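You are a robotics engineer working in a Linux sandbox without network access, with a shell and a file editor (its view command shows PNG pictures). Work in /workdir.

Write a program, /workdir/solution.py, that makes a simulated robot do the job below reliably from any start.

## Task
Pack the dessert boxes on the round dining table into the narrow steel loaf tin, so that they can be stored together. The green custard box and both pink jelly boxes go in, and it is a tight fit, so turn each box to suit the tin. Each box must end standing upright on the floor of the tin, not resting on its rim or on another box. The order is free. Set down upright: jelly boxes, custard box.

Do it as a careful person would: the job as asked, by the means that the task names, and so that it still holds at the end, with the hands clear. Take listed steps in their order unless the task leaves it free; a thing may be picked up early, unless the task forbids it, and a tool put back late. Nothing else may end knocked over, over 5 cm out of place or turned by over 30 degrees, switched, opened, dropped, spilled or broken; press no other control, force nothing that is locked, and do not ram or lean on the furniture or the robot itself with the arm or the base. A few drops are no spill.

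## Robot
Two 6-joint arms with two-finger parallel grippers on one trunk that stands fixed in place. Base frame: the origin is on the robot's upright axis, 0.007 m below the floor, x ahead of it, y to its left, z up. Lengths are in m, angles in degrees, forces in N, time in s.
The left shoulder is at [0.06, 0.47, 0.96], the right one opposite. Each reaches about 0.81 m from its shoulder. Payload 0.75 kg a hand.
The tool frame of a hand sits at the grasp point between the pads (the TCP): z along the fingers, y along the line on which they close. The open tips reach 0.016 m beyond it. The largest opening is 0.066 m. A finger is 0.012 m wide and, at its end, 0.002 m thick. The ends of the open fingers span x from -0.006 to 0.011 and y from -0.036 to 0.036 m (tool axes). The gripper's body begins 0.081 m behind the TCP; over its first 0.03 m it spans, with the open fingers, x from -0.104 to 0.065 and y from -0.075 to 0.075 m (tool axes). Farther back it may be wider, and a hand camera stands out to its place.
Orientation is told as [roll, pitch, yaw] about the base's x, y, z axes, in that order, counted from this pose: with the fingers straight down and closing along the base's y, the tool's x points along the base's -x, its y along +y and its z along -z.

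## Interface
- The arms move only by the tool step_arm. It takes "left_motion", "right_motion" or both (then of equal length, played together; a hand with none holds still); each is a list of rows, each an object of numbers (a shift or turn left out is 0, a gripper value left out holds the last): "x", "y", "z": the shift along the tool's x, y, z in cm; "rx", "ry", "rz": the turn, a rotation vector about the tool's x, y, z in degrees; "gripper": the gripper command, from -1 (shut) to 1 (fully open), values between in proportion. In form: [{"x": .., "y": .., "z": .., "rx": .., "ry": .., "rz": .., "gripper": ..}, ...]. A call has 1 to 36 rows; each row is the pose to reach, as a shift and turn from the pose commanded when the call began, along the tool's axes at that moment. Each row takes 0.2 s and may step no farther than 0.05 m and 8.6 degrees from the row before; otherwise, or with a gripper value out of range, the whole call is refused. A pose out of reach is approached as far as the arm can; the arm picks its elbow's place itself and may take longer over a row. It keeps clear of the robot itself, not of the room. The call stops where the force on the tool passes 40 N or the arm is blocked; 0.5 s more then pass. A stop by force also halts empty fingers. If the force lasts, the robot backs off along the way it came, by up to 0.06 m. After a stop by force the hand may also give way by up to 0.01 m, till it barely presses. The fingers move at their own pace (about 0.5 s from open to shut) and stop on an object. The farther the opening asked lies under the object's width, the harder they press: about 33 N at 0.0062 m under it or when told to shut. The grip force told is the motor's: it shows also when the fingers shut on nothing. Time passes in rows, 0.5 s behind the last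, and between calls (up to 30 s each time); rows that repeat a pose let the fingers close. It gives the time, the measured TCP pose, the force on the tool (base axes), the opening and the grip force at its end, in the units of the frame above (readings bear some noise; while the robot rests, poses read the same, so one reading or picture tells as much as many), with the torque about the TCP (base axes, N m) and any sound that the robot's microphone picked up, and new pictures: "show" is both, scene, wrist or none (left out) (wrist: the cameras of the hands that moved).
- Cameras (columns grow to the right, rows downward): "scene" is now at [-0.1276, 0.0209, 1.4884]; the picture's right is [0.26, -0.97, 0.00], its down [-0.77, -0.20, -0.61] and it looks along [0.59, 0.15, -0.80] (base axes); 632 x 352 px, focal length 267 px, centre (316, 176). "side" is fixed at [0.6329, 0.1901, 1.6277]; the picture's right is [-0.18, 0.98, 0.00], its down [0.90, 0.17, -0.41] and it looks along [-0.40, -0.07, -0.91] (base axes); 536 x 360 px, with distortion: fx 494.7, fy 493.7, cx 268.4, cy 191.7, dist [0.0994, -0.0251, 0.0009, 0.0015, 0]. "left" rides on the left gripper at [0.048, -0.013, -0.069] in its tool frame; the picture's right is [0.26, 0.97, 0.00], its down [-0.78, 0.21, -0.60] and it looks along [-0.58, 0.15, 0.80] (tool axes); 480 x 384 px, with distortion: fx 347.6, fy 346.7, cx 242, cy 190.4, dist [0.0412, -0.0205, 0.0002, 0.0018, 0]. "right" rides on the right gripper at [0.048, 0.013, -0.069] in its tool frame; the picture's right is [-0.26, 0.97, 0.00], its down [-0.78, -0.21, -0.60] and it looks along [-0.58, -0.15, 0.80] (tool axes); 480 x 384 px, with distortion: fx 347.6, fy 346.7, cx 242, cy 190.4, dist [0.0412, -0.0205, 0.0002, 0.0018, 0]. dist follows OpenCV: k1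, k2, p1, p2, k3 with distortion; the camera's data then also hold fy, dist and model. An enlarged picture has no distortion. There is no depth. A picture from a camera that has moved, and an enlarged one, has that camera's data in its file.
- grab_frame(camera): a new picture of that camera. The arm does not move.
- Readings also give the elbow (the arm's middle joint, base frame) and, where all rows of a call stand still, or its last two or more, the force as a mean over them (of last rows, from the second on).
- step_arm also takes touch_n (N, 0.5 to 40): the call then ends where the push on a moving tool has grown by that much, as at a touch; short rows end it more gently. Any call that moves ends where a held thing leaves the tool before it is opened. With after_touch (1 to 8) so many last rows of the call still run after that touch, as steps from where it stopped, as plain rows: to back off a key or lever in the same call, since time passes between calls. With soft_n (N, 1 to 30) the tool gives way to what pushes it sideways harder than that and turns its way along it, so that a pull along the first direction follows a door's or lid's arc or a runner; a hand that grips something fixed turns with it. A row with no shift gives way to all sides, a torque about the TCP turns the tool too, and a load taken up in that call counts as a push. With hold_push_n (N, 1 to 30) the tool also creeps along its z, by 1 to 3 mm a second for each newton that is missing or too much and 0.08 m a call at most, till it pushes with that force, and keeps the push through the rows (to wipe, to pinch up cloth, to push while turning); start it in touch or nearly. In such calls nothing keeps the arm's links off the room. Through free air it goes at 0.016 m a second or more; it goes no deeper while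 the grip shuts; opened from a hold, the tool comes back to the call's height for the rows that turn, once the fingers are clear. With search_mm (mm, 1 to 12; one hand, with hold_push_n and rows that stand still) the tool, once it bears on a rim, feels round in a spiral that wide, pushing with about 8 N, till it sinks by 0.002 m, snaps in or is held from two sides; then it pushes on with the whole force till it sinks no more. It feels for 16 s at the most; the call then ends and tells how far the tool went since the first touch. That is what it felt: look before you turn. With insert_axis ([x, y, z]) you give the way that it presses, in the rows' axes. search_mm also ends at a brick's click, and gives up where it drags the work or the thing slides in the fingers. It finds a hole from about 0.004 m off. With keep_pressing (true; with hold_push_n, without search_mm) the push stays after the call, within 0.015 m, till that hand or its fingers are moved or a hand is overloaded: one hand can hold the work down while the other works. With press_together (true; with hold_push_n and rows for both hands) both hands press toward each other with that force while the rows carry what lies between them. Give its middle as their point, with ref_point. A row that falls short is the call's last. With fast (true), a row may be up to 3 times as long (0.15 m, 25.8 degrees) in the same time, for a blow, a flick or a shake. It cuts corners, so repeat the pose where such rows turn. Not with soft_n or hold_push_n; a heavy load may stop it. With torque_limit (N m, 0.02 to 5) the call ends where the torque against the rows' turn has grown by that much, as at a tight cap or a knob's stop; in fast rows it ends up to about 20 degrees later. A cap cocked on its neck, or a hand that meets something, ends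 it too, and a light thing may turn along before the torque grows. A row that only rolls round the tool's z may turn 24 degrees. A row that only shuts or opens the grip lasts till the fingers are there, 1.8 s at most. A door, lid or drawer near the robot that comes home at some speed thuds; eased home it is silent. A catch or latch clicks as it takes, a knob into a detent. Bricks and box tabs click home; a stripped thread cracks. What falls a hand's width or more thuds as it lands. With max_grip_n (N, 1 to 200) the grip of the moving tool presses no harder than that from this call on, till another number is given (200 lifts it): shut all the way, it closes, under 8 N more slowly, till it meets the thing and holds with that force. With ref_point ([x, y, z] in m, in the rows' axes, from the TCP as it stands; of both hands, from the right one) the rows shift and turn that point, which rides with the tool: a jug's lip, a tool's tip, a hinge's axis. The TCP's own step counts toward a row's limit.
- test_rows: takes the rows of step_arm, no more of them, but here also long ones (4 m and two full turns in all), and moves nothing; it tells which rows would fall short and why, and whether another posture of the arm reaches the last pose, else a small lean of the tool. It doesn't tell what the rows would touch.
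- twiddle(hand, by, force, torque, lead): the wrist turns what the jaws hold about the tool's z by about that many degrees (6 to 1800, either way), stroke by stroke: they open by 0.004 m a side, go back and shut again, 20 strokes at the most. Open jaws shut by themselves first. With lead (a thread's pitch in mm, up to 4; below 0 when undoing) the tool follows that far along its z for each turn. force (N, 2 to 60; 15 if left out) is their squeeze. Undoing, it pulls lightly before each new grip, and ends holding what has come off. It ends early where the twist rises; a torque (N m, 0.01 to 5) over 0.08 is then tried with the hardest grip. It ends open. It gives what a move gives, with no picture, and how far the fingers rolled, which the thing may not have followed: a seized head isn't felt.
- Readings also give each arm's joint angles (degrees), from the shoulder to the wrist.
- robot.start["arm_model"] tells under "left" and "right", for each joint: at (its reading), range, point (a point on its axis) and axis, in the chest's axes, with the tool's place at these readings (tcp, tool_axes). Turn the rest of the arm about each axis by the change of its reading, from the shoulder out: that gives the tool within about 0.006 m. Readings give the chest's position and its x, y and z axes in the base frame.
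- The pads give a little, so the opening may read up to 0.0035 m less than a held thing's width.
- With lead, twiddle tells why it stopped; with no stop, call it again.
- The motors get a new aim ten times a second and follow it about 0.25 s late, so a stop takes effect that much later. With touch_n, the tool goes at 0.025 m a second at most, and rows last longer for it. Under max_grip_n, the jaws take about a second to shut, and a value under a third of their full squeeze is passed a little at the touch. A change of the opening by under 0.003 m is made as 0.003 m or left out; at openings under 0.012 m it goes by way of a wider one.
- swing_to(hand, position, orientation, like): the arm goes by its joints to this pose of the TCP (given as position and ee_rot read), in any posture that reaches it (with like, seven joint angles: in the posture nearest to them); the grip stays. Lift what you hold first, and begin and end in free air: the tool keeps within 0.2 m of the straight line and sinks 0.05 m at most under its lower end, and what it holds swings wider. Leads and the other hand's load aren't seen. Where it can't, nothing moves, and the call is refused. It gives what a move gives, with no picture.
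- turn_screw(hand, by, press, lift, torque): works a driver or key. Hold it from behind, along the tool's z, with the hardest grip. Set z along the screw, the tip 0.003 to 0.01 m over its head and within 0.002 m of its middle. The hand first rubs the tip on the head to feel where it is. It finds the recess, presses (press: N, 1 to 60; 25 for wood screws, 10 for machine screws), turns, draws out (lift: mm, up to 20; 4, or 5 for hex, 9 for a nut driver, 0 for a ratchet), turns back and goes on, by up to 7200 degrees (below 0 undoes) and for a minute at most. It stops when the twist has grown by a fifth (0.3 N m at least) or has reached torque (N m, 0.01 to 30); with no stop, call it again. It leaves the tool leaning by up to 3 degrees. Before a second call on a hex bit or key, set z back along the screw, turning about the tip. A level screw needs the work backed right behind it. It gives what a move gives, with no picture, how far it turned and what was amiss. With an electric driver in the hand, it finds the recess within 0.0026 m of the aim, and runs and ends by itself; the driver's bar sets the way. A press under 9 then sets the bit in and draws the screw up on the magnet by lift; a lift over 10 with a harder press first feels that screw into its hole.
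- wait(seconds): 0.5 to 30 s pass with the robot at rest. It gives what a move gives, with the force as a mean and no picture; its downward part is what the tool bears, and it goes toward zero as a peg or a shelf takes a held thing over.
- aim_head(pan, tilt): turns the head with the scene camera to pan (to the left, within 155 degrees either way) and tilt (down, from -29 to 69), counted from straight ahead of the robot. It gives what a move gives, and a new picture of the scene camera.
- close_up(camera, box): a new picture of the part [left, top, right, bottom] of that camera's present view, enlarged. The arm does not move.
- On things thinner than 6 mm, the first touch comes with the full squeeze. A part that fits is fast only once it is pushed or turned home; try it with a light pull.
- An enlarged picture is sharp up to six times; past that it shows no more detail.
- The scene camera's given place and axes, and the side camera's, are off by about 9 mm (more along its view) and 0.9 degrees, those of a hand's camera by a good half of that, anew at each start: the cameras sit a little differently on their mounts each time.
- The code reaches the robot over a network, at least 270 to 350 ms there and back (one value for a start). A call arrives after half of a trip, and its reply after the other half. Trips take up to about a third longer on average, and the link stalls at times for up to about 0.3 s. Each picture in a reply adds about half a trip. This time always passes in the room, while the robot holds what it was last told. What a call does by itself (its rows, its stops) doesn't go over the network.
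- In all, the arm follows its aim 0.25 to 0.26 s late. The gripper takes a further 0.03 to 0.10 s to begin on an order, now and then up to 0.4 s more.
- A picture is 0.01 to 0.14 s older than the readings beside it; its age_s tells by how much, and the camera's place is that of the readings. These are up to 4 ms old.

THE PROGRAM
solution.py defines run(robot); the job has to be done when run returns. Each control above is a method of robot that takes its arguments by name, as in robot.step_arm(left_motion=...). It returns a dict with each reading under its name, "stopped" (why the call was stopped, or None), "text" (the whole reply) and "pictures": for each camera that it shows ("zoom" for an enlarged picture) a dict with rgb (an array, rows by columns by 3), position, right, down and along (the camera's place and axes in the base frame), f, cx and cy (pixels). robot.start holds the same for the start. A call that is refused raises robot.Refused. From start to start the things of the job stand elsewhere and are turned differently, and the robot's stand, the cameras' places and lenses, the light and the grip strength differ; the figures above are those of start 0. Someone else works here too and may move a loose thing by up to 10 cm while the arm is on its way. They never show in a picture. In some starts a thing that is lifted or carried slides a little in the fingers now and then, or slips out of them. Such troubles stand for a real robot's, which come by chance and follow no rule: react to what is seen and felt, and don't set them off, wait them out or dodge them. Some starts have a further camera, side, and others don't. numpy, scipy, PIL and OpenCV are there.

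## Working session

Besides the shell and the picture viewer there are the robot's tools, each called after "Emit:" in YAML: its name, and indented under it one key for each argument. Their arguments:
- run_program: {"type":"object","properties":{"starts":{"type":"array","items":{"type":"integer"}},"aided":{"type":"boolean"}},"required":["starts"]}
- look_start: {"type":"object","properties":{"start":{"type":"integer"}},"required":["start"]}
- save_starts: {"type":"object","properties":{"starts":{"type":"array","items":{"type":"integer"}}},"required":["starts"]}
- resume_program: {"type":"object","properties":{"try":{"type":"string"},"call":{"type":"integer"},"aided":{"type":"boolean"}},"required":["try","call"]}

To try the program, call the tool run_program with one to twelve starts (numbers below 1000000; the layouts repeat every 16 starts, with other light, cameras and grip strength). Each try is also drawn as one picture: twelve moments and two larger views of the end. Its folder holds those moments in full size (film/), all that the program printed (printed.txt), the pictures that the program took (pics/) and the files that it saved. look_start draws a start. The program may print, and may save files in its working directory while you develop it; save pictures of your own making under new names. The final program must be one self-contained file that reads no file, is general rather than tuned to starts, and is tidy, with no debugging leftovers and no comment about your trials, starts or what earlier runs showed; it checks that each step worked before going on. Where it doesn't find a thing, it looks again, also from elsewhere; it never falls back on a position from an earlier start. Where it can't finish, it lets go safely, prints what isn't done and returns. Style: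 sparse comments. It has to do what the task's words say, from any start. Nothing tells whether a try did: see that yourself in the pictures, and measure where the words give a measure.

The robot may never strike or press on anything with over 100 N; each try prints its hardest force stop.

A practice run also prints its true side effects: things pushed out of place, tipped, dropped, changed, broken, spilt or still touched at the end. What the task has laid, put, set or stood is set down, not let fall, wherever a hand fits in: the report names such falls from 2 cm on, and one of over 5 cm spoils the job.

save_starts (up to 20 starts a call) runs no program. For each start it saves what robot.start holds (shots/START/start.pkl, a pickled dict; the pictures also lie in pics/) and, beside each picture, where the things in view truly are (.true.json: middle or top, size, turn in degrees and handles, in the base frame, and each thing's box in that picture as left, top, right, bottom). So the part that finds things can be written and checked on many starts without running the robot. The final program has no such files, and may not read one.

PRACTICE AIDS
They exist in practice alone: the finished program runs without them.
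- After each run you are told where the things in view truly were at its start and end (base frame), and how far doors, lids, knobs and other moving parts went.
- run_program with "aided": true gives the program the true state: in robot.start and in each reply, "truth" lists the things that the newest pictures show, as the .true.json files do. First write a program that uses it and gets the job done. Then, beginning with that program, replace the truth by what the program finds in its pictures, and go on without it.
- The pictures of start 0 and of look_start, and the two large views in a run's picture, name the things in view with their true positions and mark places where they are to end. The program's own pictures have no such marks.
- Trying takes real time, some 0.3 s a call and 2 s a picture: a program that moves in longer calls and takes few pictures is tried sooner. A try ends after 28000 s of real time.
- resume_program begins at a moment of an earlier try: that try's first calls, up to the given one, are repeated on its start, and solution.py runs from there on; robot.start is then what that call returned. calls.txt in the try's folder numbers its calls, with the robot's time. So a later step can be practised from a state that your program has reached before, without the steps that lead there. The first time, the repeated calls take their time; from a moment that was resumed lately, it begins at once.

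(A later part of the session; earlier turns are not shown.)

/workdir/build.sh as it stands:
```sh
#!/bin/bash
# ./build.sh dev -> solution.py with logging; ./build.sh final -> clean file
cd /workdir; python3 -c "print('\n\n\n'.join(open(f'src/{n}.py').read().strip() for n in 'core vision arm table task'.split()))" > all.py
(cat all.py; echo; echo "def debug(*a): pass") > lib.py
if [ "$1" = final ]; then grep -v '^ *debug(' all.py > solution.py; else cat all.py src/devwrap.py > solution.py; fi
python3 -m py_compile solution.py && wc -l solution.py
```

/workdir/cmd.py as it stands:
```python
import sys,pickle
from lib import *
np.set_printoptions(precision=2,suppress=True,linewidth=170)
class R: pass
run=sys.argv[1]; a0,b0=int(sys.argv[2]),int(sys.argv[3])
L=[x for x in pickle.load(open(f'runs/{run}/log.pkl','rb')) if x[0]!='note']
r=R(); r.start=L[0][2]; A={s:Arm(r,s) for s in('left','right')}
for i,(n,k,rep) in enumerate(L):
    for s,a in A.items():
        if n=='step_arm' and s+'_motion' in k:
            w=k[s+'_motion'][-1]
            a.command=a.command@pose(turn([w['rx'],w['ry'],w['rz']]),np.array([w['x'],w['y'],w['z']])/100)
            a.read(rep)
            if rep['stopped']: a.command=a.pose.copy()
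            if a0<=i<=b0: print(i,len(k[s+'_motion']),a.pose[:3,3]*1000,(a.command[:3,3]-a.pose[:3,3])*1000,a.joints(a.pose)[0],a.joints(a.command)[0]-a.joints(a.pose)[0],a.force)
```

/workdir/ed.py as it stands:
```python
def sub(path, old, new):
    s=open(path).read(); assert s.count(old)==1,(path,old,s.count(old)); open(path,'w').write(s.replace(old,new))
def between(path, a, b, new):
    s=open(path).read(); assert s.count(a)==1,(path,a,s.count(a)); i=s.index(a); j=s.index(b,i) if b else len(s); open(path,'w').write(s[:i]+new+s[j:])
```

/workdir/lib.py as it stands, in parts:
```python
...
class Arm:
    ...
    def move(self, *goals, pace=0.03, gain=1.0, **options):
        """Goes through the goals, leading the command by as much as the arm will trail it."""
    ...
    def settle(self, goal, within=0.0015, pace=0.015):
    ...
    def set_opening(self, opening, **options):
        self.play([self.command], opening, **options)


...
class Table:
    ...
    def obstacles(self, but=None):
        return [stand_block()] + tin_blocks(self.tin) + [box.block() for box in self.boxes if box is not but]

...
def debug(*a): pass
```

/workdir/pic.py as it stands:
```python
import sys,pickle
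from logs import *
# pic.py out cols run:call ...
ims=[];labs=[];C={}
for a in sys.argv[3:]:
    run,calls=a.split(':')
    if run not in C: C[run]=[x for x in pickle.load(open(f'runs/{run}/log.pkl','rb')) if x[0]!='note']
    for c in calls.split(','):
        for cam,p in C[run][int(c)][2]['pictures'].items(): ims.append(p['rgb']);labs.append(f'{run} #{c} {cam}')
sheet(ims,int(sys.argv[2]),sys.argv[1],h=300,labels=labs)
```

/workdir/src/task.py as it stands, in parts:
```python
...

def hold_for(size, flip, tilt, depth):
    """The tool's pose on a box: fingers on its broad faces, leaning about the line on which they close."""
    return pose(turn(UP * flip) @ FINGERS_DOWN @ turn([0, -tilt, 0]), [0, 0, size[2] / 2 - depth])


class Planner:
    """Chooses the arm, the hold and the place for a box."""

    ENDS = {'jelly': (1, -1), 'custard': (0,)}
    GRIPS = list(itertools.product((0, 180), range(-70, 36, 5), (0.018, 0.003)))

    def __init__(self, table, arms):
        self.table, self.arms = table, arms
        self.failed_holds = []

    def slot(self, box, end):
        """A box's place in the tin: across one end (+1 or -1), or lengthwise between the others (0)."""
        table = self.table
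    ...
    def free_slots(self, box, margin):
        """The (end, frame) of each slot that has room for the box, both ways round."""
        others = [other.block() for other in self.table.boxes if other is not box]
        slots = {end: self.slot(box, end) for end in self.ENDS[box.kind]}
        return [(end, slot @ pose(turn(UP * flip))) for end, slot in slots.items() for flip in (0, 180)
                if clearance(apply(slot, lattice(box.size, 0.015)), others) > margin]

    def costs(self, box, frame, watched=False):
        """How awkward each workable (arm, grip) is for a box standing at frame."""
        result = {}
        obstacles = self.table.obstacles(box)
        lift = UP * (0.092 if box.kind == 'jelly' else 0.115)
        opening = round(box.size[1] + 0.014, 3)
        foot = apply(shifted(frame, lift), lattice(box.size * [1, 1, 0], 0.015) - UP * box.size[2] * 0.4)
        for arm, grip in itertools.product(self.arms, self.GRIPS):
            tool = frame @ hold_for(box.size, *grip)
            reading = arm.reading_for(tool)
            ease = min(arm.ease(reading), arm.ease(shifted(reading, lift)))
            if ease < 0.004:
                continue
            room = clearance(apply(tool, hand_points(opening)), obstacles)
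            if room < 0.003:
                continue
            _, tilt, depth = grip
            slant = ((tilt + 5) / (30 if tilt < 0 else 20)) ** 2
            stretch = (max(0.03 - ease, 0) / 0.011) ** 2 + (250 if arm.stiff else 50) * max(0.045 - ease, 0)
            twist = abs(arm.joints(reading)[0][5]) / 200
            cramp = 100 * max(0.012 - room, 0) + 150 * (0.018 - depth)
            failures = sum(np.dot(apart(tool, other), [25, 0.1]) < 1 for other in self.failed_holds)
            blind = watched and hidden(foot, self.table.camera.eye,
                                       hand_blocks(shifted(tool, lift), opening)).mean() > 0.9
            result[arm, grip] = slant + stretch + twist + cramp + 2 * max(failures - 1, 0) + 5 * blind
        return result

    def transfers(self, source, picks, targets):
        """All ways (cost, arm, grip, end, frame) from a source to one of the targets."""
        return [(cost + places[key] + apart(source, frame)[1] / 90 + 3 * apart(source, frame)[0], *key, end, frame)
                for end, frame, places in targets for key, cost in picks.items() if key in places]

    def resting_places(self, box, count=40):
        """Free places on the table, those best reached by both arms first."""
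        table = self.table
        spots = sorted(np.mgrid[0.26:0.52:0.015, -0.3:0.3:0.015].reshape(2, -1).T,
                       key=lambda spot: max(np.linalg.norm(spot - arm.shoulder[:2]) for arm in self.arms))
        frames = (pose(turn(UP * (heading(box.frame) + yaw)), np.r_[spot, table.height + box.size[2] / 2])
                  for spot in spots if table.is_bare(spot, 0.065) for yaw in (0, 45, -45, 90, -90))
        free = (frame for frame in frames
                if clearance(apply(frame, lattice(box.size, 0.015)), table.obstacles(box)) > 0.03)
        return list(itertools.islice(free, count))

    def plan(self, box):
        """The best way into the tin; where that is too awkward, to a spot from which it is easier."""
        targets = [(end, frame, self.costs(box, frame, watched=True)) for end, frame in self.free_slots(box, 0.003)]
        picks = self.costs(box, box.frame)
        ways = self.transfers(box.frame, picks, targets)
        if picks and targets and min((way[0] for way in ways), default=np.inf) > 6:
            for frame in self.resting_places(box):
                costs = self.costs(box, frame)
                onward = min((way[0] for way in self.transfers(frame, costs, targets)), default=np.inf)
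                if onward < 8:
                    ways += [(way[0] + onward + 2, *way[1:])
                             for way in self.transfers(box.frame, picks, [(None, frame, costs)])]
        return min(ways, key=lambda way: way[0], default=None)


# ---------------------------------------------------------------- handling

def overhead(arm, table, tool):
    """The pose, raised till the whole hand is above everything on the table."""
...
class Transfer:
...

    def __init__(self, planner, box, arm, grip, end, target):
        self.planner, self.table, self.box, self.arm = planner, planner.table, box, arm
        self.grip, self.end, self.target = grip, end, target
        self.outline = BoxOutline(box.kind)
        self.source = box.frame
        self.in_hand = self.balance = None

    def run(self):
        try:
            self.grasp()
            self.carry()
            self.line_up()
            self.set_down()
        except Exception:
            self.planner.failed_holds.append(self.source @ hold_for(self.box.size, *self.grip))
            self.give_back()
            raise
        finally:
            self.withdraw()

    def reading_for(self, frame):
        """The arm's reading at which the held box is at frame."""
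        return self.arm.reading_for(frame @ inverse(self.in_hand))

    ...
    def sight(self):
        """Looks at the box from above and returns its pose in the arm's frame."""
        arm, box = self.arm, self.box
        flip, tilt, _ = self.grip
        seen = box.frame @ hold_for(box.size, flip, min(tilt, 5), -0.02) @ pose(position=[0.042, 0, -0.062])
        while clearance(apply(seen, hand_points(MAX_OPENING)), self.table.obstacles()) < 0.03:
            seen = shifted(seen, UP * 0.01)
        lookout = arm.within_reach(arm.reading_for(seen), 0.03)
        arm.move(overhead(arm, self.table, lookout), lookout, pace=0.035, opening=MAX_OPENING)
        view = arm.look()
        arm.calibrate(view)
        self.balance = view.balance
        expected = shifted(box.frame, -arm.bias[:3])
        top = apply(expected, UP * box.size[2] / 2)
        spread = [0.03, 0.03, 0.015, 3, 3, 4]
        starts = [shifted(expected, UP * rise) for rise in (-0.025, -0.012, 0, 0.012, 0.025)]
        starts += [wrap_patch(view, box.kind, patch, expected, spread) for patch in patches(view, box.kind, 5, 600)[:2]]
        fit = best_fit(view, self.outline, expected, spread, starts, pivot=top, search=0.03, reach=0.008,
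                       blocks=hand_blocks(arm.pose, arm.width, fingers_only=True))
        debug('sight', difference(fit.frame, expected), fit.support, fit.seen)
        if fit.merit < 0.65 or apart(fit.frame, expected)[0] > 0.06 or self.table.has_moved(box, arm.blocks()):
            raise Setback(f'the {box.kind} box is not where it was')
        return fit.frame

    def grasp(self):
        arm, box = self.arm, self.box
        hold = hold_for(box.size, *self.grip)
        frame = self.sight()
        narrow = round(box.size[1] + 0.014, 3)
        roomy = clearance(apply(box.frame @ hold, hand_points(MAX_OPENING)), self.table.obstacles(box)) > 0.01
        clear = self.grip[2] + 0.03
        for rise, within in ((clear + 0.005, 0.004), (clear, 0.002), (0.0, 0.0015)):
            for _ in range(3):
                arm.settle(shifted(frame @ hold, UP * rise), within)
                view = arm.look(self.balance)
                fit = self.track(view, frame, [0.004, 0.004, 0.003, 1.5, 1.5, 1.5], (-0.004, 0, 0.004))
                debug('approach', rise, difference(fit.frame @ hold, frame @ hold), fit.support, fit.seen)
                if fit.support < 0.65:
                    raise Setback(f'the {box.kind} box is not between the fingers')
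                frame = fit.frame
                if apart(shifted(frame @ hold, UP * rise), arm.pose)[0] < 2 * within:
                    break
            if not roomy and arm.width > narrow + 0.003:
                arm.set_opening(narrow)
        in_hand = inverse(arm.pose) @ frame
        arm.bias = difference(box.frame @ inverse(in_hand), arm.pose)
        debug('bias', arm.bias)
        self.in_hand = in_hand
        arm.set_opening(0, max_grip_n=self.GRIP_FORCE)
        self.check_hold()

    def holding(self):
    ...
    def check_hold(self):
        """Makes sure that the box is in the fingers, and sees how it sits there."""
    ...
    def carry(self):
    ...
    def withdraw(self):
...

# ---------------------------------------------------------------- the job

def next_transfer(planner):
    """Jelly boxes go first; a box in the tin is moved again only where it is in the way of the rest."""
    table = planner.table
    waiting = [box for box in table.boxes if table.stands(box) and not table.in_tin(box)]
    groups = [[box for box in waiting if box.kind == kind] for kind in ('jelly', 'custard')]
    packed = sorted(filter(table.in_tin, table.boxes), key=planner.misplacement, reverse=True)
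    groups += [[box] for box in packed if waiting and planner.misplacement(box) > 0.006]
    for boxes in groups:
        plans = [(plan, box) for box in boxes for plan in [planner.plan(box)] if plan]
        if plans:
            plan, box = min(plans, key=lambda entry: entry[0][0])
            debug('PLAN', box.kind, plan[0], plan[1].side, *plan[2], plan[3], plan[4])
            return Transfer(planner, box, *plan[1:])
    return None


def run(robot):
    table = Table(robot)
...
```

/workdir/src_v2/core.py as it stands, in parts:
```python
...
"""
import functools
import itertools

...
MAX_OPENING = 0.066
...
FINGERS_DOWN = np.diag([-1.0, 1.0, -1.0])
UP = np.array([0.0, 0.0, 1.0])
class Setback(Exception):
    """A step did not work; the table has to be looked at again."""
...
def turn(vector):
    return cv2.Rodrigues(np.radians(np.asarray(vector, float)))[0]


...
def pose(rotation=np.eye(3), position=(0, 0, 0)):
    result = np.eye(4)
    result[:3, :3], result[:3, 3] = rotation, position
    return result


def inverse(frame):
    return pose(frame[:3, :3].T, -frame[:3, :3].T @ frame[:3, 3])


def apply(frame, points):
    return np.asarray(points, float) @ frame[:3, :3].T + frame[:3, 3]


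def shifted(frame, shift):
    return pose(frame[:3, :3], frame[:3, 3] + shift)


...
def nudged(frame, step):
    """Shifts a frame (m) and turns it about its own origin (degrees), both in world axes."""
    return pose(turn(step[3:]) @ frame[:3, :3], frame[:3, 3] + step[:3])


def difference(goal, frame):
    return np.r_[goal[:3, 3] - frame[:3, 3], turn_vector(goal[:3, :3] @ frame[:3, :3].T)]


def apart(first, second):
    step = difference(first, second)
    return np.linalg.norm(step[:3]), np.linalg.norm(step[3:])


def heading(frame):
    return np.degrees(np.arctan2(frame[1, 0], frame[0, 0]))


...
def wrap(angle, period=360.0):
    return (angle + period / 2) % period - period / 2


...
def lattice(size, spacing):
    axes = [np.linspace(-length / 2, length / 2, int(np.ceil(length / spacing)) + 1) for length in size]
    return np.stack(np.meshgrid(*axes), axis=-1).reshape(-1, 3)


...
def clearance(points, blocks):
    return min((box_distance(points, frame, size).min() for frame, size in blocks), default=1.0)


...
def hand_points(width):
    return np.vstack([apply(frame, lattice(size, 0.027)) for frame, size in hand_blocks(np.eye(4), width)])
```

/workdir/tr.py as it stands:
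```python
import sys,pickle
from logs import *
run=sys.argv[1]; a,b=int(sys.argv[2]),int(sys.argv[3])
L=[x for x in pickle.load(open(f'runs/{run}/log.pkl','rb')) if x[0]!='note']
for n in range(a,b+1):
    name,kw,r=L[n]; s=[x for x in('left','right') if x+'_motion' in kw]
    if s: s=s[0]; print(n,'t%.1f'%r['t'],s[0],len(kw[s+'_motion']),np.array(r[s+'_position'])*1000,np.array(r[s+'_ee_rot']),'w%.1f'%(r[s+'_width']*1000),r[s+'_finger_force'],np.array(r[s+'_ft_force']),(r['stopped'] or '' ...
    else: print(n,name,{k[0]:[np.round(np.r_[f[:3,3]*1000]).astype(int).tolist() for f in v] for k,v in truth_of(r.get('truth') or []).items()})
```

```bash
cd /workdir && python3 - <<'EOF'
from ed import *
sub('src/core.py','import functools\n','import collections\nimport functools\n')
between('src/task.py','def hold_for(','class Planner:','''Grip = collections.namedtuple('Grip', 'flip tilt depth skew', defaults=[0])
Way = collections.namedtuple('Way', 'cost arm grip end target')


def hold_for(size, grip):
    """The tool's pose on a box: fingers on its broad faces, leaning about the line on which they close.

    Fingers that are skewed against the faces only fit round the near end.
    """
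    hold = pose(turn(UP * grip.flip) @ FINGERS_DOWN @ turn([0, -grip.tilt, 0]), [0, 0, size[2] / 2 - grip.depth])
    near_end = np.sign(hold[0, 2]) * (0.012 - size[0] / 2)
    return pose(turn(UP * grip.skew), [near_end, 0, 0]) @ hold if grip.skew else hold


def least_cost(ways):
    return min((way.cost for way in ways), default=np.inf)


''')
sub('src/task.py','GRIPS = list(itertools.product((0, 180), range(-70, 36, 5), (0.018, 0.003)))',
 'GRIPS = [Grip(*values) for values in itertools.product((0, 180), range(-70, 36, 5), (0.018, 0.003))]')
sub('src/task.py','''            _, tilt, depth = grip
            slant = ((tilt + 5) / (30 if tilt < 0 else 20)) ** 2
''','''            slant = ((grip.tilt + 5) / (30 if grip.tilt < 0 else 20)) ** 2
''')
sub('src/task.py','(0.018 - depth)','(0.018 - grip.depth)')
sub('src/task.py','hold_for(box.size, *grip)','hold_for(box.size, grip)')
between('src/task.py','    def transfers(','    def resting_places(','''    def transfers(self, source, picks, targets):
        """All ways from a source to one of the targets."""
        return [Way(cost + places[key] + np.dot(apart(source, frame), [3, 1 / 90]), *key, end, frame)
                for end, frame, places in targets for key, cost in picks.items() if key in places]

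    def swivels(self, box):
        """Ways to turn a box on the spot, so that its end points more toward an arm."""
        for arm, most in itertools.product(self.arms, (25, 40)):
            line = arm.shoulder - box.frame[:3, 3]
            angle = np.clip(wrap(np.degrees(np.arctan2(line[1], line[0])) - heading(box.frame), 180), -most, most)
            frames = [box.frame @ pose(turn(UP * part * angle)) for part in (0, 0.5, 1)]
            ways = []
            for flip, tilt, skew in itertools.product((0, 180), (-40, -50, -60, -70), (8, 12, 16)):
                grip = Grip(flip, tilt, 0.018, np.copysign(skew, angle))
                hold = hold_for(box.size, grip)
                ease = min(arm.ease(arm.reading_for(shifted(frame @ hold, UP * rise)))
                           for frame in frames for rise in (0, 0.06))
                points = np.vstack([apply(hold, hand_points(MAX_OPENING)), lattice(box.size, 0.015)])
                swept = np.vstack([apply(frame, points) for frame in frames])
                if abs(angle) > 15 and ease > 0.004 and clearance(swept, self.table.obstacles(box)) > 0.008:
                    ways.append(Way(skew / 8 - tilt / 40 + 100 * max(0.045 - ease, 0), arm, grip, None, frames[-1]))
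            if ways:
                yield min(ways, key=lambda way: way.cost)

''')
between('src/task.py','    def plan(self, box):','# ---------------------------------------------------------------- handling','''    def plan(self, box):
        """The best way into the tin; where that is too awkward, to a pose on the table from which it is easier."""
        targets = [(end, frame, self.costs(box, frame, watched=True)) for end, frame in self.free_slots(box, 0.003)]
        picks = self.costs(box, box.frame)
        ways = self.transfers(box.frame, picks, targets)
        if targets and least_cost(ways) > 6:
            for frame in self.resting_places(box) if picks else ():
                costs = self.costs(box, frame)
                onward = least_cost(self.transfers(frame, costs, targets))
                ways += [way._replace(cost=way.cost + onward + 2)
                         for way in self.transfers(box.frame, picks, [(None, frame, costs)])]
            for way in self.swivels(box):
                onward = least_cost(self.transfers(way.target, self.costs(box, way.target), targets))
                ways.append(way._replace(cost=way.cost + 3 + (onward if picks else min(onward, 50))))
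        return min((way for way in ways if way.cost < np.inf), key=lambda way: way.cost, default=None)


''')
sub('src/task.py','''    def __init__(self, planner, box, arm, grip, end, target):
        self.planner, self.table, self.box, self.arm = planner, planner.table, box, arm
        self.grip, self.end, self.target = grip, end, target
''','''    def __init__(self, planner, box, way):
        self.planner, self.table, self.box = planner, planner.table, box
        _, self.arm, self.grip, self.end, self.target = way
''')
sub('src/task.py','''            self.grasp()
            self.carry()''','''            self.grasp()
            self.check_hold()
            self.carry()''')
sub('src/task.py','''        arm.set_opening(0, max_grip_n=self.GRIP_FORCE)
        self.check_hold()
''','''        arm.set_opening(0, max_grip_n=self.GRIP_FORCE)
''')
sub('src/task.py','hold_for(self.box.size, *self.grip)','hold_for(self.box.size, self.grip)')
sub('src/task.py','''        flip, tilt, _ = self.grip
        seen = box.frame @ hold_for(box.size, flip, min(tilt, 5), -0.02) @ pose(position=[0.042, 0, -0.062])
''','''        over_top = self.grip._replace(tilt=min(self.grip.tilt, 5), depth=-0.02)
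        seen = box.frame @ hold_for(box.size, over_top) @ pose(position=[0.042, 0, -0.062])
''')
sub('src/task.py','hold_for(box.size, *self.grip)','hold_for(box.size, self.grip)')
sub('src/task.py','self.grip[2] + 0.03','self.grip.depth + 0.03')
sub('src/task.py','if not roomy and arm.width > narrow + 0.003:','if not (roomy or self.grip.skew) and arm.width > narrow + 0.003:')
sub('src/task.py','''        in_hand = inverse(arm.pose) @ frame
        arm.bias = difference(box.frame @ inverse(in_hand), arm.pose)
        debug('bias', arm.bias)
        self.in_hand = in_hand
''','''        self.in_hand = inverse(arm.pose) @ frame
        arm.bias = difference(box.frame @ inverse(self.in_hand), arm.pose)
        debug('bias', arm.bias)
''')
sub('src/task.py','''# ---------------------------------------------------------------- the job
''','''class Swivel(Transfer):
    """Turns a box on the spot without lifting it."""

    def run(self):
        arm = self.arm
        try:
            self.grasp()
            if arm.width < self.box.size[1] - 0.005:
                raise Setback(f'the fingers have missed the {self.box.kind} box')
            change = difference(self.target, self.source)
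            arm.move(*(self.reading_for(nudged(self.source, part * change)) for part in np.linspace(0.1, 1, 10)))
            arm.settle(self.reading_for(self.target), 0.003)
        finally:
            arm.set_opening(MAX_OPENING)
            self.withdraw()


# ---------------------------------------------------------------- the job
''')
between('src/task.py','        plans = [(plan, box)','    return None\n\n\ndef run','''        plans = [(way, box) for box in boxes for way in [planner.plan(box)] if way]
        if plans:
            way, box = min(plans, key=lambda plan: plan[0].cost)
            debug('PLAN', box.kind, way.cost, way.arm.side, *way.grip, way.end, way.target)
            return (Swivel if way.grip.skew else Transfer)(planner, box, way)
''')
EOF
./build.sh dev; time python3 p2.py "[(x,y,w) for x in(.44,.48,.52) for y in(-.1,-.04,.02,.13) for w in(-6,6)]+[(.504,.022,-3),(.55,0,0)]"
```

```text
1369 solution.py
0.30587387923783227 0.30001071647526195 0.19972428495303218 [[-175.0, 175.0], [-104.0, 70.0], [2.0, 178.0], [-175.0, 175.0], [-105.0, 126.0], [-175.0, 175.0]]
0.44 -0.10 -6|jr 0,0,18,0 c2|jl 180,-15,18,0> c12|jr 180,-20,3,0 c8|cr 180,-55,18,0 c7
0.44 -0.10  6|jr 0,0,18,0 c2|jl 180,-40,3,0 c10|cr 180,-40,18,-8> c13|cr 180,-40,18,0 c5
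0.44 -0.04 -6|jr 0,0,18,0 c2|jl 180,-20,3,0 c7|cr 180,-60,18,0 c13
0.44 -0.04  6|jr 0,0,18,0 c2|jl 0,0,18,0 c7|cl 0,-50,18,0 c7
0.44  0.02 -6|jl 0,0,18,0 c2|jr 0,0,18,0 c3|cl 0,-50,18,8> c12|cl 0,-40,18,0 c5
0.44  0.02  6|jl 0,0,18,0 c2|jr 0,0,18,0 c5|cl 0,-40,18,0 c5
0.44  0.13 -6|jl 0,0,18,0 c2|jr 180,-10,18,0> c7|jl 0,0,18,0 c3|cl 0,-40,18,0 c5
0.44  0.13  6|jl 0,0,18,0 c2|jr 180,-20,18,0> c9|jl 0,0,18,0 c5|cl 0,-25,18,0 c3
0.48 -0.10 -6|jr 0,0,18,0 c2|jl 180,-25,18,0> c16|jr 180,-25,3,0 c10|cr 180,-65,18,0 c15
0.48 -0.10  6|jr 0,0,18,0 c2|jl 180,-10,18,0> c13|jr 180,-30,3,0 c9|cl 0,-50,18,12> c21|cl 0,-60,18,0 c12
0.48 -0.04 -6|jr 0,0,18,0 c2|jl 180,-30,3,0 c8|cl 0,-60,18,16> c24|cl 0,-60,18,0 c14
0.48 -0.04  6|jr 0,0,18,0 c3|jl 180,-25,3,0 c8|cl 0,-65,18,0 c15
0.48  0.02 -6|jl 0,0,18,0 c6|jr 180,-25,3,0 c8|cl 0,-60,18,8> c16|cl 0,-45,18,0 c7
0.48  0.02  6|jl 0,0,18,0 c3|jr 180,-25,3,0 c8|cl 0,-55,18,0 c8
0.48  0.13 -6|jl 0,0,18,0 c2|jr 180,-20,18,0> c12|jl 180,-25,3,0 c8|cl 0,-40,18,8> c11|cl 0,-35,18,0 c4
0.48  0.13  6|jl 0,0,18,0 c2|jr 180,-25,18,0> c15|jl 180,-25,3,0 c9|cl 0,-40,18,0 c5
0.52 -0.10 -6|jr 0,0,18,0 c2|jl 180,-50,3,0 c19 FAIL
0.52 -0.10  6|jr 0,0,18,0 c3|jl 180,-20,18,0> c15|jr 180,-40,3,0 c10 FAIL
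0.52 -0.04 -6|jr 180,-20,3,0 c7|jl 180,-35,3,0 c10 FAIL
0.52 -0.04  6|jr 180,-20,3,0 c8|jl 180,-25,3,0 c14|cl 0,-60,18,8> c20|cl 0,-60,18,0 c11
0.52  0.02 -6|jl 180,-25,3,0 c8|jr 180,-25,3,0 c10 FAIL
0.52  0.02  6|jl 180,-25,3,0 c8|jr 180,-30,3,0 c9|cl 0,-50,18,8> c15|cl 0,-50,18,0 c7
0.52  0.13 -6|jl 0,0,18,0 c2|jr 180,-25,18,0> c14|jl 180,-30,3,0 c9|cl 0,-60,18,12> c15|cl 0,-45,18,0 c6
0.52  0.13  6|jl 0,0,18,0 c2|jr 180,-40,18,0> c19|jl 180,-25,3,0 c11|cl 0,-60,18,0 c10
0.50  0.02 -3|jl 180,-20,3,0 c8|jr 180,-25,3,0 c8|cl 0,-50,18,12> c17|cl 0,-50,18,0 c7
0.55  0.00  0|jl 180,-30,3,0 c9|jr 180,-30,3,0 c9 FAIL
real	2m23.887s
user	4m38.210s
sys	0m0.289s
```

```bash
cd /workdir && python3 - <<'EOF'
from ed import *
sub('src/task.py','''    near_end = np.sign(hold[0, 2]) * (0.012 - size[0] / 2)
    return pose(turn(UP * grip.skew), [near_end, 0, 0]) @ hold if grip.skew else hold
''','''    if not grip.skew:
        return hold
    ahead = np.array([np.sign(hold[0, 2]), 0, 0])
    return pose(turn(UP * grip.skew), ahead * (0.011 - size[0] / 2)) @ shifted(hold, ahead * -0.006)
''')
sub('src/task.py','(25, 40)','(25, 40, 55)')
sub('src/task.py','(8, 12, 16)','(8, 12, 16, 20)')
EOF
./build.sh dev; time python3 p2.py "[(x,y,w) for x in(.52,) for y in(-.1,-.04,.02) for w in(-6,0,6)]+[(.504,.022,-3),(.55,0,0),(.48,-.04,-6)]"
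```

```text
1371 solution.py
0.30587387923783227 0.30001071647526195 0.19972428495303218 [[-175.0, 175.0], [-104.0, 70.0], [2.0, 178.0], [-175.0, 175.0], [-105.0, 126.0], [-175.0, 175.0]]
0.52 -0.10 -6|jr 0,0,18,0 c2|jl 180,-50,3,0 c19 FAIL
0.52 -0.10  0|jr 0,0,18,0 c2|jl 180,-55,3,0 c20 FAIL
0.52 -0.10  6|jr 0,0,18,0 c3|jl 180,-20,18,0> c15|jr 180,-40,3,0 c10 FAIL
0.52 -0.04 -6|jr 180,-20,3,0 c7|jl 180,-35,3,0 c10 FAIL
0.52 -0.04  0|jr 180,-20,3,0 c8|jl 180,-25,3,0 c13|cl 0,-60,18,16> c28|cl 0,-65,18,0 c18
0.52 -0.04  6|jr 180,-20,3,0 c8|jl 180,-25,3,0 c14|cl 0,-60,18,8> c20|cl 0,-60,18,0 c11
0.52  0.02 -6|jl 180,-25,3,0 c8|jr 180,-25,3,0 c10|cl 0,-60,18,20> c27|cl 0,-65,18,0 c16
0.52  0.02  0|jl 180,-20,3,0 c8|jr 180,-25,3,0 c9|cl 0,-60,18,12> c19|cl 0,-60,18,0 c10
0.52  0.02  6|jl 180,-25,3,0 c8|jr 180,-30,3,0 c9|cl 0,-50,18,8> c15|cl 0,-50,18,0 c7
0.50  0.02 -3|jl 180,-20,3,0 c8|jr 180,-25,3,0 c8|cl 0,-60,18,12> c18|cl 0,-55,18,0 c9
0.55  0.00  0|jl 180,-30,3,0 c9|jr 180,-30,3,0 c9 FAIL
0.48 -0.04 -6|jr 0,0,18,0 c2|jl 180,-30,3,0 c8|cl 0,-50,18,20> c21|cl 0,-55,18,0 c10
real	1m15.984s
user	2m23.800s
sys	0m0.224s
```

Emit:
run_program:
  starts: [78,30,33,212,217,220]
  aided: true

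```text
start 78: the program ran to its end; ended at 541 s after 323 calls; force stops 0; side effects: none; picture: runs/015_start78/film.png
truly, at the start (base frame, m): jelly powder box middle [0.566, 0.239, 0.804], turned -3.0 degrees; loaf tin top [0.504, 0.022, 0.763], turned -3.0 degrees; jelly powder box middle [0.543, -0.2, 0.804], turned -3.0 degrees; custard powder box middle [0.637, 0.076, 0.824], turned -93.0 degrees; loaf tin middle [0.504, 0.022, 0.794], turned -3.0 degrees
truly, at the end (base frame, m): jelly powder box middle [0.508, 0.1, 0.808], turned -3.0 degrees; loaf tin top [0.504, 0.022, 0.763], turned -3.0 degrees; jelly powder box middle [0.499, -0.054, 0.808], turned -2.0 degrees; custard powder box middle [0.637, 0.076, 0.824], turned -93.0 degrees
truly, parts that move: kitchen timer dial turns from 0 (shut) to 355 (open) degrees: 0 at the start, 0 to 0 on the way, 0 at the end
Looking again: the custard box is not between the fingers
Looking again: the custard box is not between the fingers
Looking again: the custard box is not between the fingers
Looking again: the custard box is not between the fingers
Looking again: the custard box is not between the fingers
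Looking again: the custard box is not between the fingers
Looking again: the custard box is not between the fingers
Looking again: the custard box is not between the fingers
Looking again: the custard box is not between the fingers
Looking again: the custard box is not between the fingers
Looking again: the custard box is not between the fingers
Looking again: the custard box is not between the fingers
Looking again: the custard box is not between the fingers
Looking again: the custard box is not between the fingers
Looking again: the custard box is not between the fingers
Looking again: the custard box is not between the fingers
Looking again: the custard box is not between the fingers
Not done: 1 custard box(es) not standing in the tin.
cpu 55

start 30: the program ran to its end; ended at 735 s after 363 calls; force stops 2, the hardest at 40 N; side effects: custard powder box was dropped, not set down; custard powder box was let fall 5 cm into its place; picture: runs/015_start30/film.png
truly, at the start (base frame, m): jelly powder box middle [0.566, 0.24, 0.804], turned -3.0 degrees; loaf tin top [0.504, 0.022, 0.763], turned -3.0 degrees; jelly powder box middle [0.543, -0.2, 0.804], turned -3.0 degrees; custard powder box middle [0.637, 0.076, 0.824], turned -93.0 degrees; loaf tin middle [0.504, 0.022, 0.794], turned -3.0 degrees
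truly, at the end (base frame, m): jelly powder box middle [0.51, 0.098, 0.808], turned -3.0 degrees; loaf tin top [0.504, 0.022, 0.763], turned -3.0 degrees; jelly powder box middle [0.503, -0.05, 0.808], turned -2.0 degrees; custard powder box middle [0.622, 0.093, 0.824], turned -68.0 degrees
truly, parts that move: kitchen timer dial turns from 0 (shut) to 355 (open) degrees: 0 at the start, 0 to 0 on the way, 0 at the end
!! 171 ['stopped in row 9 (left hand): the force on the tool passed its limit at 40 N (the readings are from after the stop); the commanded pose is now the measured one']
!! 195 ['stopped in row 2 (left hand): the force on the tool passed its limit at 40 N (the readings are from after the stop); the commanded pose is now the measured one']
Looking again: the custard box is not seen in the fingers
Looking again: the custard box is not where it was
Looking again: the custard box is not where it was
Looking again: the custard box is not where it was
Looking again: the custard box is not where it was
Looking again: the custard box is not where it was
Looking again: the custard box is not where it was
Looking again: the custard box is not where it was
Looking again: the custard box is not where it was
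Not done: 1 custard box(es) not standing in the tin.
cpu 144

start 33: the program ran to its end; ended at 254 s after 207 calls; force stops 0; side effects: none; picture: runs/015_start33/film.png
truly, at the start (base frame, m): jelly powder box middle [0.48, 0.232, 0.804], turned 3.0 degrees; loaf tin top [0.442, 0.01, 0.763], turned 3.0 degrees; jelly powder box middle [0.504, -0.207, 0.804], turned 3.0 degrees; custard powder box middle [0.569, 0.077, 0.824], turned -87.0 degrees; loaf tin middle [0.442, 0.01, 0.794], turned 3.0 degrees
truly, at the end (base frame, m): jelly powder box middle [0.437, 0.082, 0.808], turned 3.0 degrees; loaf tin top [0.442, 0.01, 0.763], turned 3.0 degrees; jelly powder box middle [0.445, -0.061, 0.808], turned 3.0 degrees; custard powder box middle [0.443, 0.011, 0.828], turned -86.0 degrees
truly, parts that move: kitchen timer dial turns from 0 (shut) to 355 (open) degrees: 0 at the start, 0 to 0 on the way, 0 at the end
!! 83 ['stopped in row 6 (right hand): the held thing left the tool; the commanded pose is now the measured one']
Looking again: stopped in row 6 (right hand): the held thing left the tool; the commanded pose is now the measured one
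All three boxes stand in the tin.
cpu 26

start 212: the program ran to its end; ended at 370 s after 248 calls; force stops 0; side effects: none; picture: runs/015_start212/film.png
truly, at the start (base frame, m): jelly powder box middle [0.463, 0.177, 0.804], turned 5.0 degrees; loaf tin top [0.432, -0.047, 0.763], turned 5.0 degrees; jelly powder box middle [0.5, -0.262, 0.804], turned 5.0 degrees; custard powder box middle [0.556, 0.024, 0.824], turned -85.0 degrees; loaf tin middle [0.432, -0.047, 0.794], turned 5.0 degrees
truly, at the end (base frame, m): jelly powder box middle [0.425, 0.023, 0.808], turned 3.0 degrees; loaf tin top [0.432, -0.047, 0.763], turned 5.0 degrees; jelly powder box middle [0.435, -0.122, 0.808], turned 5.0 degrees; custard powder box middle [0.431, -0.057, 0.828], turned -84.0 degrees
truly, parts that move: kitchen timer dial turns from 0 (shut) to 355 (open) degrees: 0 at the start, 0 to 0 on the way, 0 at the end
Looking again: the left hand does not get to its place
All three boxes stand in the tin.
cpu 38

start 217: the program ran to its end; ended at 339 s after 235 calls; force stops 0; side effects: none; picture: runs/015_start217/film.png
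truly, at the start (base frame, m): jelly powder box middle [0.493, 0.187, 0.804], turned -2.0 degrees; loaf tin top [0.434, -0.03, 0.763], turned -2.0 degrees; jelly powder box middle [0.475, -0.252, 0.804], turned -2.0 degrees; custard powder box middle [0.566, 0.024, 0.824], turned -92.0 degrees; loaf tin middle [0.434, -0.03, 0.794], turned -2.0 degrees; kitchen timer dial middle [0.725, -0.243, 0.807], turned to 0.0 degrees (shut 0.0, open 355.0); kitchen timer middle [0.725, -0.243, 0.776], turned -92.0 degrees
truly, at the end (base frame, m): jelly powder box middle [0.438, 0.04, 0.808], turned -4.0 degrees; loaf tin top [0.434, -0.03, 0.763], turned -2.0 degrees; jelly powder box middle [0.43, -0.103, 0.808], turned -3.0 degrees; custard powder box middle [0.436, -0.033, 0.828], turned -91.0 degrees
truly, parts that move: kitchen timer dial turns from 0 (shut) to 355 (open) degrees: 0 at the start, 0 to 0 on the way, 0 at the end
All three boxes stand in the tin.
cpu 44

start 220: the program ran to its end; ended at 291 s after 209 calls; force stops 0; side effects: none; picture: runs/015_start220/film.png
truly, at the start (base frame, m): jelly powder box middle [0.479, 0.154, 0.805], turned 5.0 degrees; loaf tin top [0.45, -0.07, 0.764], turned 5.0 degrees; jelly powder box middle [0.521, -0.284, 0.805], turned 5.0 degrees; custard powder box middle [0.574, 0.002, 0.825], turned -85.0 degrees; loaf tin middle [0.45, -0.07, 0.795], turned 5.0 degrees
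truly, at the end (base frame, m): jelly powder box middle [0.442, 0.001, 0.809], turned 4.0 degrees; loaf tin top [0.45, -0.07, 0.764], turned 5.0 degrees; jelly powder box middle [0.456, -0.141, 0.809], turned 5.0 degrees; custard powder box middle [0.45, -0.068, 0.829], turned -83.0 degrees
truly, parts that move: kitchen timer dial turns from 0 (shut) to 355 (open) degrees: 0 at the start, 0 to 0 on the way, 0 at the end
All three boxes stand in the tin.
cpu 38
```

```bash
cd /workdir && grep -A7 -m1 "PLAN custard" runs/015_start78/dbg.txt | cut -c1-120; echo; grep -A44 -m1 "PLAN custard" runs/015_start30/dbg.txt | grep -v -E "tin <|box jelly" | cut -c1-130; echo; grep -B14 -m1 "does not get" runs/015_start212/dbg.txt | cut -c1-130;  grep PLAN runs/015_start212/dbg.txt
```

```text
 #116 PLAN custard 16.4 left 0 -50 0.018 8 None <639 77 810 y127.1>
 #118 sight [12.5 2.9 13.1|-2.2 -1.2 3.5] 0.995 3.08
 #119 moved [-2.1 -0.1 1.8|0.0 -0.0 0.0] 1 5.58
 #121 approach 0.053 [0.7 -1.5 -0.5|-0.8 -0.2 -1.6] 0.534 4
Looking again: the custard box is not between the fingers
 #125 tin <505 24 780 y87.2> 0.97 8
 #126 box custard <637 77 812 y87.2> 1 0.114
 #127 box jelly <506 101 796 y-2.9> 1 0.191

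 #119 PLAN custard 16.4 left 0 -60 0.018 12 None <638 72 817 y111.5>
 #121 sight [14.0 5.1 11.2|-2.9 -0.7 4.3] 0.991 4.93
 #122 moved [-0.5 0.0 0.5|0.2 0.1 -0.1] 0.998 5.58
 #124 approach 0.053 [-1.7 0.7 -1.3|-0.0 -0.2 -0.0] 1 4
 #127 approach 0.048 [0.1 1.3 -0.1|0.1 -0.1 0.1] 1 4
 #132 approach 0 [-0.0 2.7 -1.6|0.0 0.2 0.2] 0.999 3.08
 #134 approach 0 [0.2 -0.1 0.1|-0.1 0.1 0.2] 0.998 3.11
 #134 bias [-4.8 -9.4 -16.5|2.8 0.7 -4.7]
 #146 box custard <627 66 821 y136.2> 0.549 0.371
 #148 PLAN custard 11.2 left 0 -45 0.018 0 0 <504 21 821 y86.5>
 #150 sight [1.1 -8.5 7.9|1.9 -1.1 -18.6] 0.98 4
 #151 moved [-2.0 -0.1 1.6|0.2 -0.0 -0.9] 0.685 5.71
 #153 approach 0.053 [0.8 -5.0 -4.4|-2.4 -0.0 -2.1] 1 4
 #155 approach 0.048 [0.2 1.3 -0.6|-1.3 -0.1 0.3] 1 4
 #159 approach 0 [3.0 1.5 -0.1|-0.9 -0.3 0.9] 0.875 1.83
 #164 approach 0 [0.4 0.3 0.5|-0.2 -0.0 0.1] 0.82 1.96
 #164 bias [-9.2 2.5 -19.7|2.9 2.5 19.4]
 #166 hold [0.2 -0.1 -5.6|-0.0 -0.2 0.2] 0.586 2.33 0.0471
 #170 hold [-4.9 8.5 23.7|-0.5 0.3 0.1] 0.896 2.62 0.0471
!! 171 ['stopped in row 9 (left hand): the force on the tool passed its limit at 40 N (the readings are from after the stop); the 
Putting the box back: stopped in row 9 (left hand): the force on the tool passed its limit at 40 N (the readings are from after th
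 #174 hold [0.1 -0.1 -0.0|-0.1 -0.1 -0.0] 0.895 2.62 0.0471
Putting the box back: the left hand does not get to its place
!! 195 ['stopped in row 2 (left hand): the force on the tool passed its limit at 40 N (the readings are from after the stop); the 
Putting the box back: stopped in row 2 (left hand): the force on the tool passed its limit at 40 N (the readings are from after th
Looking again: the custard box is not seen in the fingers
 #202 box custard <688 94 775 y99.6> 0.506 90.1
 #210 box custard <703 95 783 y99.0> 0.494 90.2
 #211 box custard <606 63 819 y-178.2> 0.585 0.129
 #213 PLAN custard 25 left 0 -40 0.018 0 None <350 15 817 y-178.2>
 #216 sight [-1.3 5.4 -7.0|-0.1 0.1 -1.9] 0.369 4
Looking again: the custard box is not where it was
 #224 box custard <689 94 776 y99.2> 0.516 90

 #85 hold [0.5 0.2 -1.1|-0.1 -0.6 -0.0] 1 4 0.027
 #87 tin <425 -66 796 y95.0> 0.986 8
 #88 box custard <548 5 826 y95.4> 1 1.47
 #89 box jelly <430 -142 811 y5.2> 0.979 0.567
 #91 hold [0.1 0.0 -0.0|0.0 -0.1 -0.1] 1 4 0.027
 #94 hold [0.7 0.2 0.7|0.0 0.2 -0.2] 0.973 4 0.027
 #95 rim [0.9 -0.2 0.0|-0.0 0.0 0.7] 1 6.92
 #95 held [0.5 8.3 0.2|-0.9 -0.1 -0.1] 1 2.71 off [1.5 9.1 2.6|-0.6 -0.2 -0.2]
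 #102 hold [0.6 0.2 0.2|0.1 0.9 -0.3] 0.942 4 0.027
 #106 hold [-0.2 1.0 -6.0|0.2 3.2 0.5] 0.995 4 0.027
 #107 lower 0.012 [-1.0 -0.2 -4.3|-0.0 0.3 0.1]
 #108 hold [0.5 0.4 -0.2|0.4 0.6 0.2] 1 4 0.027
 #111 touch 7.4 7.2 6.6 5.2 [-0.0 -0.6 5.2|0.1 0.4 0.1]
 #113 hold [-0.0 0.1 0.0|0.1 0.0 0.0] 1 4 0.027
Looking again: the left hand does not get to its place
 #8 PLAN jelly 1.75 right 0 0 0.018 0 -1 <431 -139 810 y5.0>
 #70 PLAN jelly 5.9 left 0 0 0.018 0 1 <418 7 810 y5.1>
 #123 PLAN jelly 8.49 left 180 -20 0.003 0 1 <418 7 810 y5.0>
 #179 PLAN custard 10 left 0 -60 0.018 0 0 <425 -69 830 y95.0>
```

```bash
cd /workdir && cat fits.py | head -50; python3 pic.py /tmp/a.png 3 015_start78:118,121 015_start30:146,159,166,170; python3 tr.py 015_start30 135 146 | cut -c1-150; python3 cmd.py 015_start212 90 101
```

```text
import pickle,sys,glob
from logs import *
import lib
from lib import *
def cases(run):
    """logged fits of a run, with call number, picture, truth"""
    L=pickle.load(open(f'runs/{run}/log.pkl','rb')); n=-1; out=[]; pic=None; truth=None; tin=None; last=None; tt=None; bal={}
    for j,(name,k,r) in enumerate(L):
        if name!='note':
            n+=1
            if 'left_position' in r: last=r
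            for cam,p in (r.get('pictures') or {}).items():
                if cam=='zoom' and 'zoom' not in bal: bal['zoom']=View(p).balance
                pic=(cam,p); truth=r.get('truth')
                if truth and truth_of(truth)['tin']: tt=truth_of(truth)['tin'][0]
        elif k[0]=='tin' and k[2]>.66 and k[3]>2.5: tin=k[1]
        elif k[0] in('best_fit','find_box'):
            nxt=L[j+1][1][0] if j+1<len(L) and L[j+1][0]=='note' else ''
            if nxt=='sight': bal[pic[0]]=View(pic[1]).balance
            out.append(dict(bal=bal[pic[0]],run=run,n=n,what=nxt if k[0]=='best_fit' else 'box',cam=pic[0],p=pic[1],truth=truth,tin=tin,true_tin=tt,last=last,**{('tin_' if a=='tin' else a):b for a,b in k[1].items()}))
    return out
def view_of(c):
    v=View(c['p'],c['bal'])
    if 'frame' in c: v.frame=c['frame']
    return v
def overlay(view,kind,frames,blocks=()):
    m=np.ascontiguousarray((255*(np.clip(view.rgb,0,255)/255)**.7).astype(np.uint8))
    for fr,col in zip(frames,[(255,255,0),(0,255,0),(0,255,255)]):
        if fr is None: continue
        for ends,_,st,_w in BoxOutline(kind).edges(fr,view.eye):
            P=np.linspace(ends[0],ends[1],14)
            for q,h in zip(view.project(P),hidden(P,view.eye,blocks)):
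                if np.abs(q).max()<3000 and (not h or col[0]): cv2.circle(m,tuple(int(t) for t in np.round(q)),1,(0,80,255) if h else col,-1)
    return m
def true_frame(c):
    if not c['truth']: return None
    T=truth_of(c['truth'])[c['kind']]
    if not T: return None
    ref=c.get('expected'); ref=c['spot'] if ref is None else ref[:3,3]
    if c['cam']=='zoom': T=[shifted(t,c['tin'][:3,3]-c['true_tin'][:3,3]) for t in T]
    t=min(T,key=lambda t:np.linalg.norm(t[:3,3]-ref))
    return t if np.linalg.norm(t[:3,3]-ref)<.07 else None
if __name__=='__main__':
    ims=[];labs=[]
    for a in sys.argv[3:]:
        run,calls=a.split(':'); C=cases(run)
        for n in map(int,calls.split(',')):
            c=[c for c in C if c['n']==n][0]
            ims.append(overlay(view_of(c),c['kind'],[c['result'],true_frame(c) if c['cam']=='zoom' else None],c['options'].get('blocks',()) if 'options' in c else c['cover']))
            labs.append(f"{run} #{n} {c['what']} {c['cam']}")
135 t202.0 l 1 [642.6 120.7 879.7] [ -0.5  62.7 102.3] w50.8 15.8 [ 0.  -1.   0.8] 
136 t205.1 l 11 [628.8 119.  874.9] [  1.2  61.8 128.9] w50.1 13.3 [19.1 -7.9 -3.4] 
137 t206.3 l 2 [627.7 119.1 874.5] [  2.4  62.1 130.4] w49.9 13.1 [20.2 -8.7 -5. ] 
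138 t207.5 l 2 [626.4 117.8 876.2] [  1.6  62.2 129.2] w49.8 12.4 [ 4.9 -2.8 -4.4] 
139 t208.8 l 2 [626.9 117.1 878.9] [  2.3  62.4 129.8] w49.3 15.2 [ -2.4   1.8 -10.1] 
140 t210.0 l 1 [627.7 116.  886.4] [  2.4  63.2 129.9] w66.0 0.1 [ 3.7 -2.8 -6.6] 
141 t211.4 l 3 [627.9 115.7 899.3] [  2.5  63.1 129.9] w66.0 0.1 [-2.1 -0.3 -7.5] 
142 t213.3 l 5 [629.6 115.8 946.5] [  2.5  63.2 129.9] w66.0 0.0 [-1.8 -1.  -7.4] 
143 t218.9 l 24 [ 281.   468.  1084.1] [-1.6 -1.9  0.5] w66.0 0.1 [ 9.  -1.4  7.1] 
144 close_up {'j': [[510, 98, 808], [503, -50, 808]], 'c': [[635, 71, 824]], 't': [[504, 22, 794]]}
145 close_up {'j': [[510, 98, 808], [503, -50, 808]], 'c': [[635, 71, 824]], 't': [[504, 22, 794]]}
146 close_up {'j': [[510, 98, 808], [503, -50, 808]], 'c': [[635, 71, 824]], 't': [[504, 22, 794]]}Traceback (most recent call last):
  File "/workdir/cmd.py", line 15, in <module>
    if a0<=i<=b0: print(i,len(k[s+'_motion']),a.pose[:3,3]*1000,(a.command[:3,3]-a.pose[:3,3])*1000,a.joints(a.pose)[0],a.joints(a.command)[0]-a.joints(a.pose)[0],a.force)
                                                                                                                                                                   ^^^^^^^
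AttributeError: 'Arm' object has no attribute 'force'. Did you mean: 'fore'?
```

View /tmp/a.png

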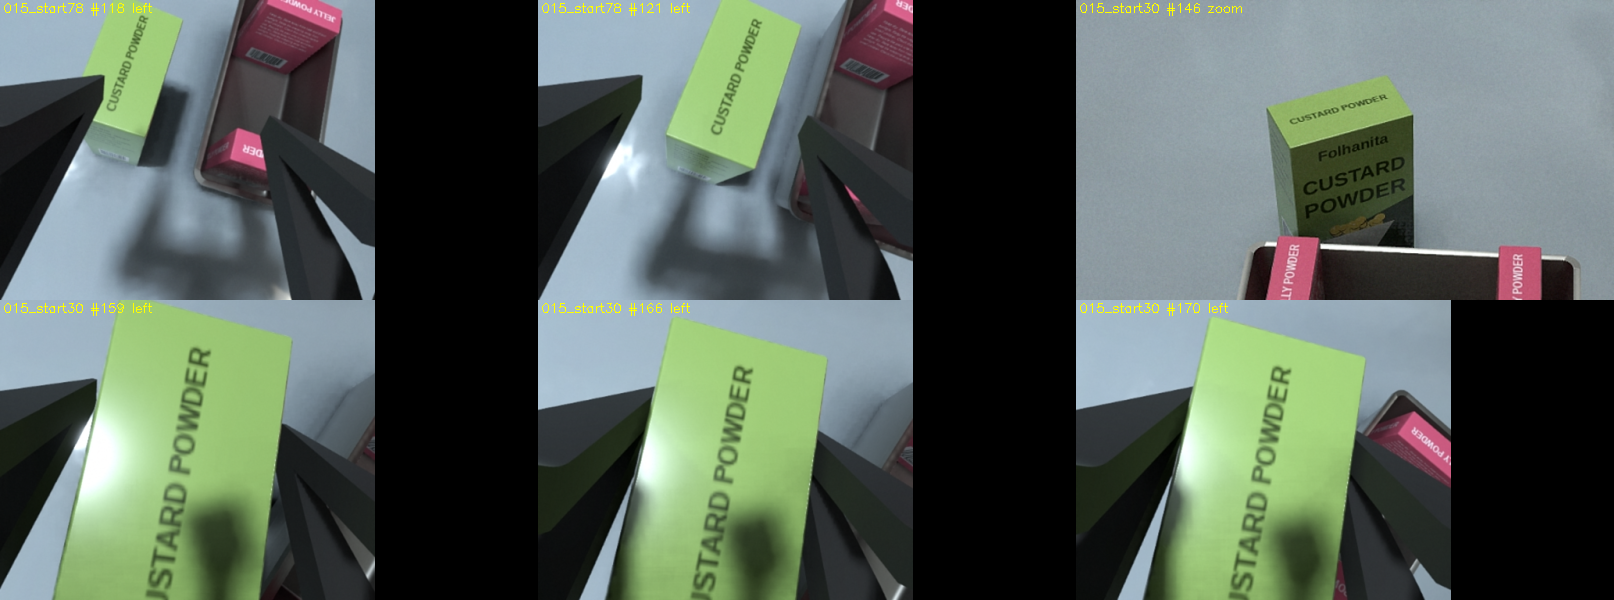

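```bash
cd /workdir && sed -i 's/,a.force)/,rep[s+"_ft_force"])/' cmd.py; python3 fits.py /tmp/a.png 4 015_start78:118,121 015_start30:146,166; python3 cmd.py 015_start212 90 101 | cut -c1-170
```

```text
90 8 [465.2 176.  920.4] [ 2.41 -0.45 18.84] [-37.59  33.09  68.25   4.08  80.88 -40.65] [-0.01 -1.96 -0.32  0.34  0.08 -0.1 ] [-1.3, 0.5, -10.0]
92 32 [432.2  30.5 927.4] [-1.28 -0.02 -3.07] [-51.3   57.59  21.57   4.56 102.01 126.91] [-0.16 -0.14  0.88  0.16 -0.38  0.21] [-17.9, 22.0, -5.2]
93 2 [432.   29.6 920.3] [-1.06  0.08 -4.97] [-51.32  59.02  20.13   4.41 102.62 127.2 ] [ 0.04 -0.12  1.2  -0.36 -0.64  0.22] [1.9, -2.1, 3.4]
96 21 [424.2  26.4 910.9] [-0.14 -0.72  0.34] [-52.1   58.92  22.19   4.34 101.84 126.6 ] [-0.02  0.19 -0.46 -0.11  0.17 -0.13] [8.0, -8.1, 3.6]
97 24 [425.9  23.4 930.2] [0.62 0.91 4.  ] [-52.15  60.51  15.21   4.4  105.41 126.19] [ 0.06 -2.72  4.63  0.07 -2.54 -0.19] [-0.2, -0.1, -0.8]
98 11 [427.6  25.6 910.6] [-0.51  0.67 -4.03] [-51.93  62.51  15.12   4.53 105.25 126.17] [-0.05 -1.75  4.29  0.1  -2.34 -0.06] [1.9, -0.8, 3.6]
99 11 [425.7  25.8 907.4] [ 0.24 -1.31 21.21] [-52.11  62.83  15.13   4.66 105.55 126.53] [-0.09 -3.99  3.74  0.04 -2.04 -0.26] [10.8, -14.5, -2.9]
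100 1 [425.6  25.8 907.3] [ 0.34 -1.31 21.31] [-52.14  63.46  13.89   4.73 106.24 126.57] [-0.06 -4.61  4.97 -0.03 -2.72 -0.3 ] [11.8, -14.6, -3.5]
101 11 [421.8  28.5 920.7] [ 0.21  1.08 20.4 ] [-52.3   57.74  22.64   4.75 102.67 126.23] [ 0.1  -2.1   0.11 -0.06  0.43  0.02] [18.7, -25.4, -1.4]
```

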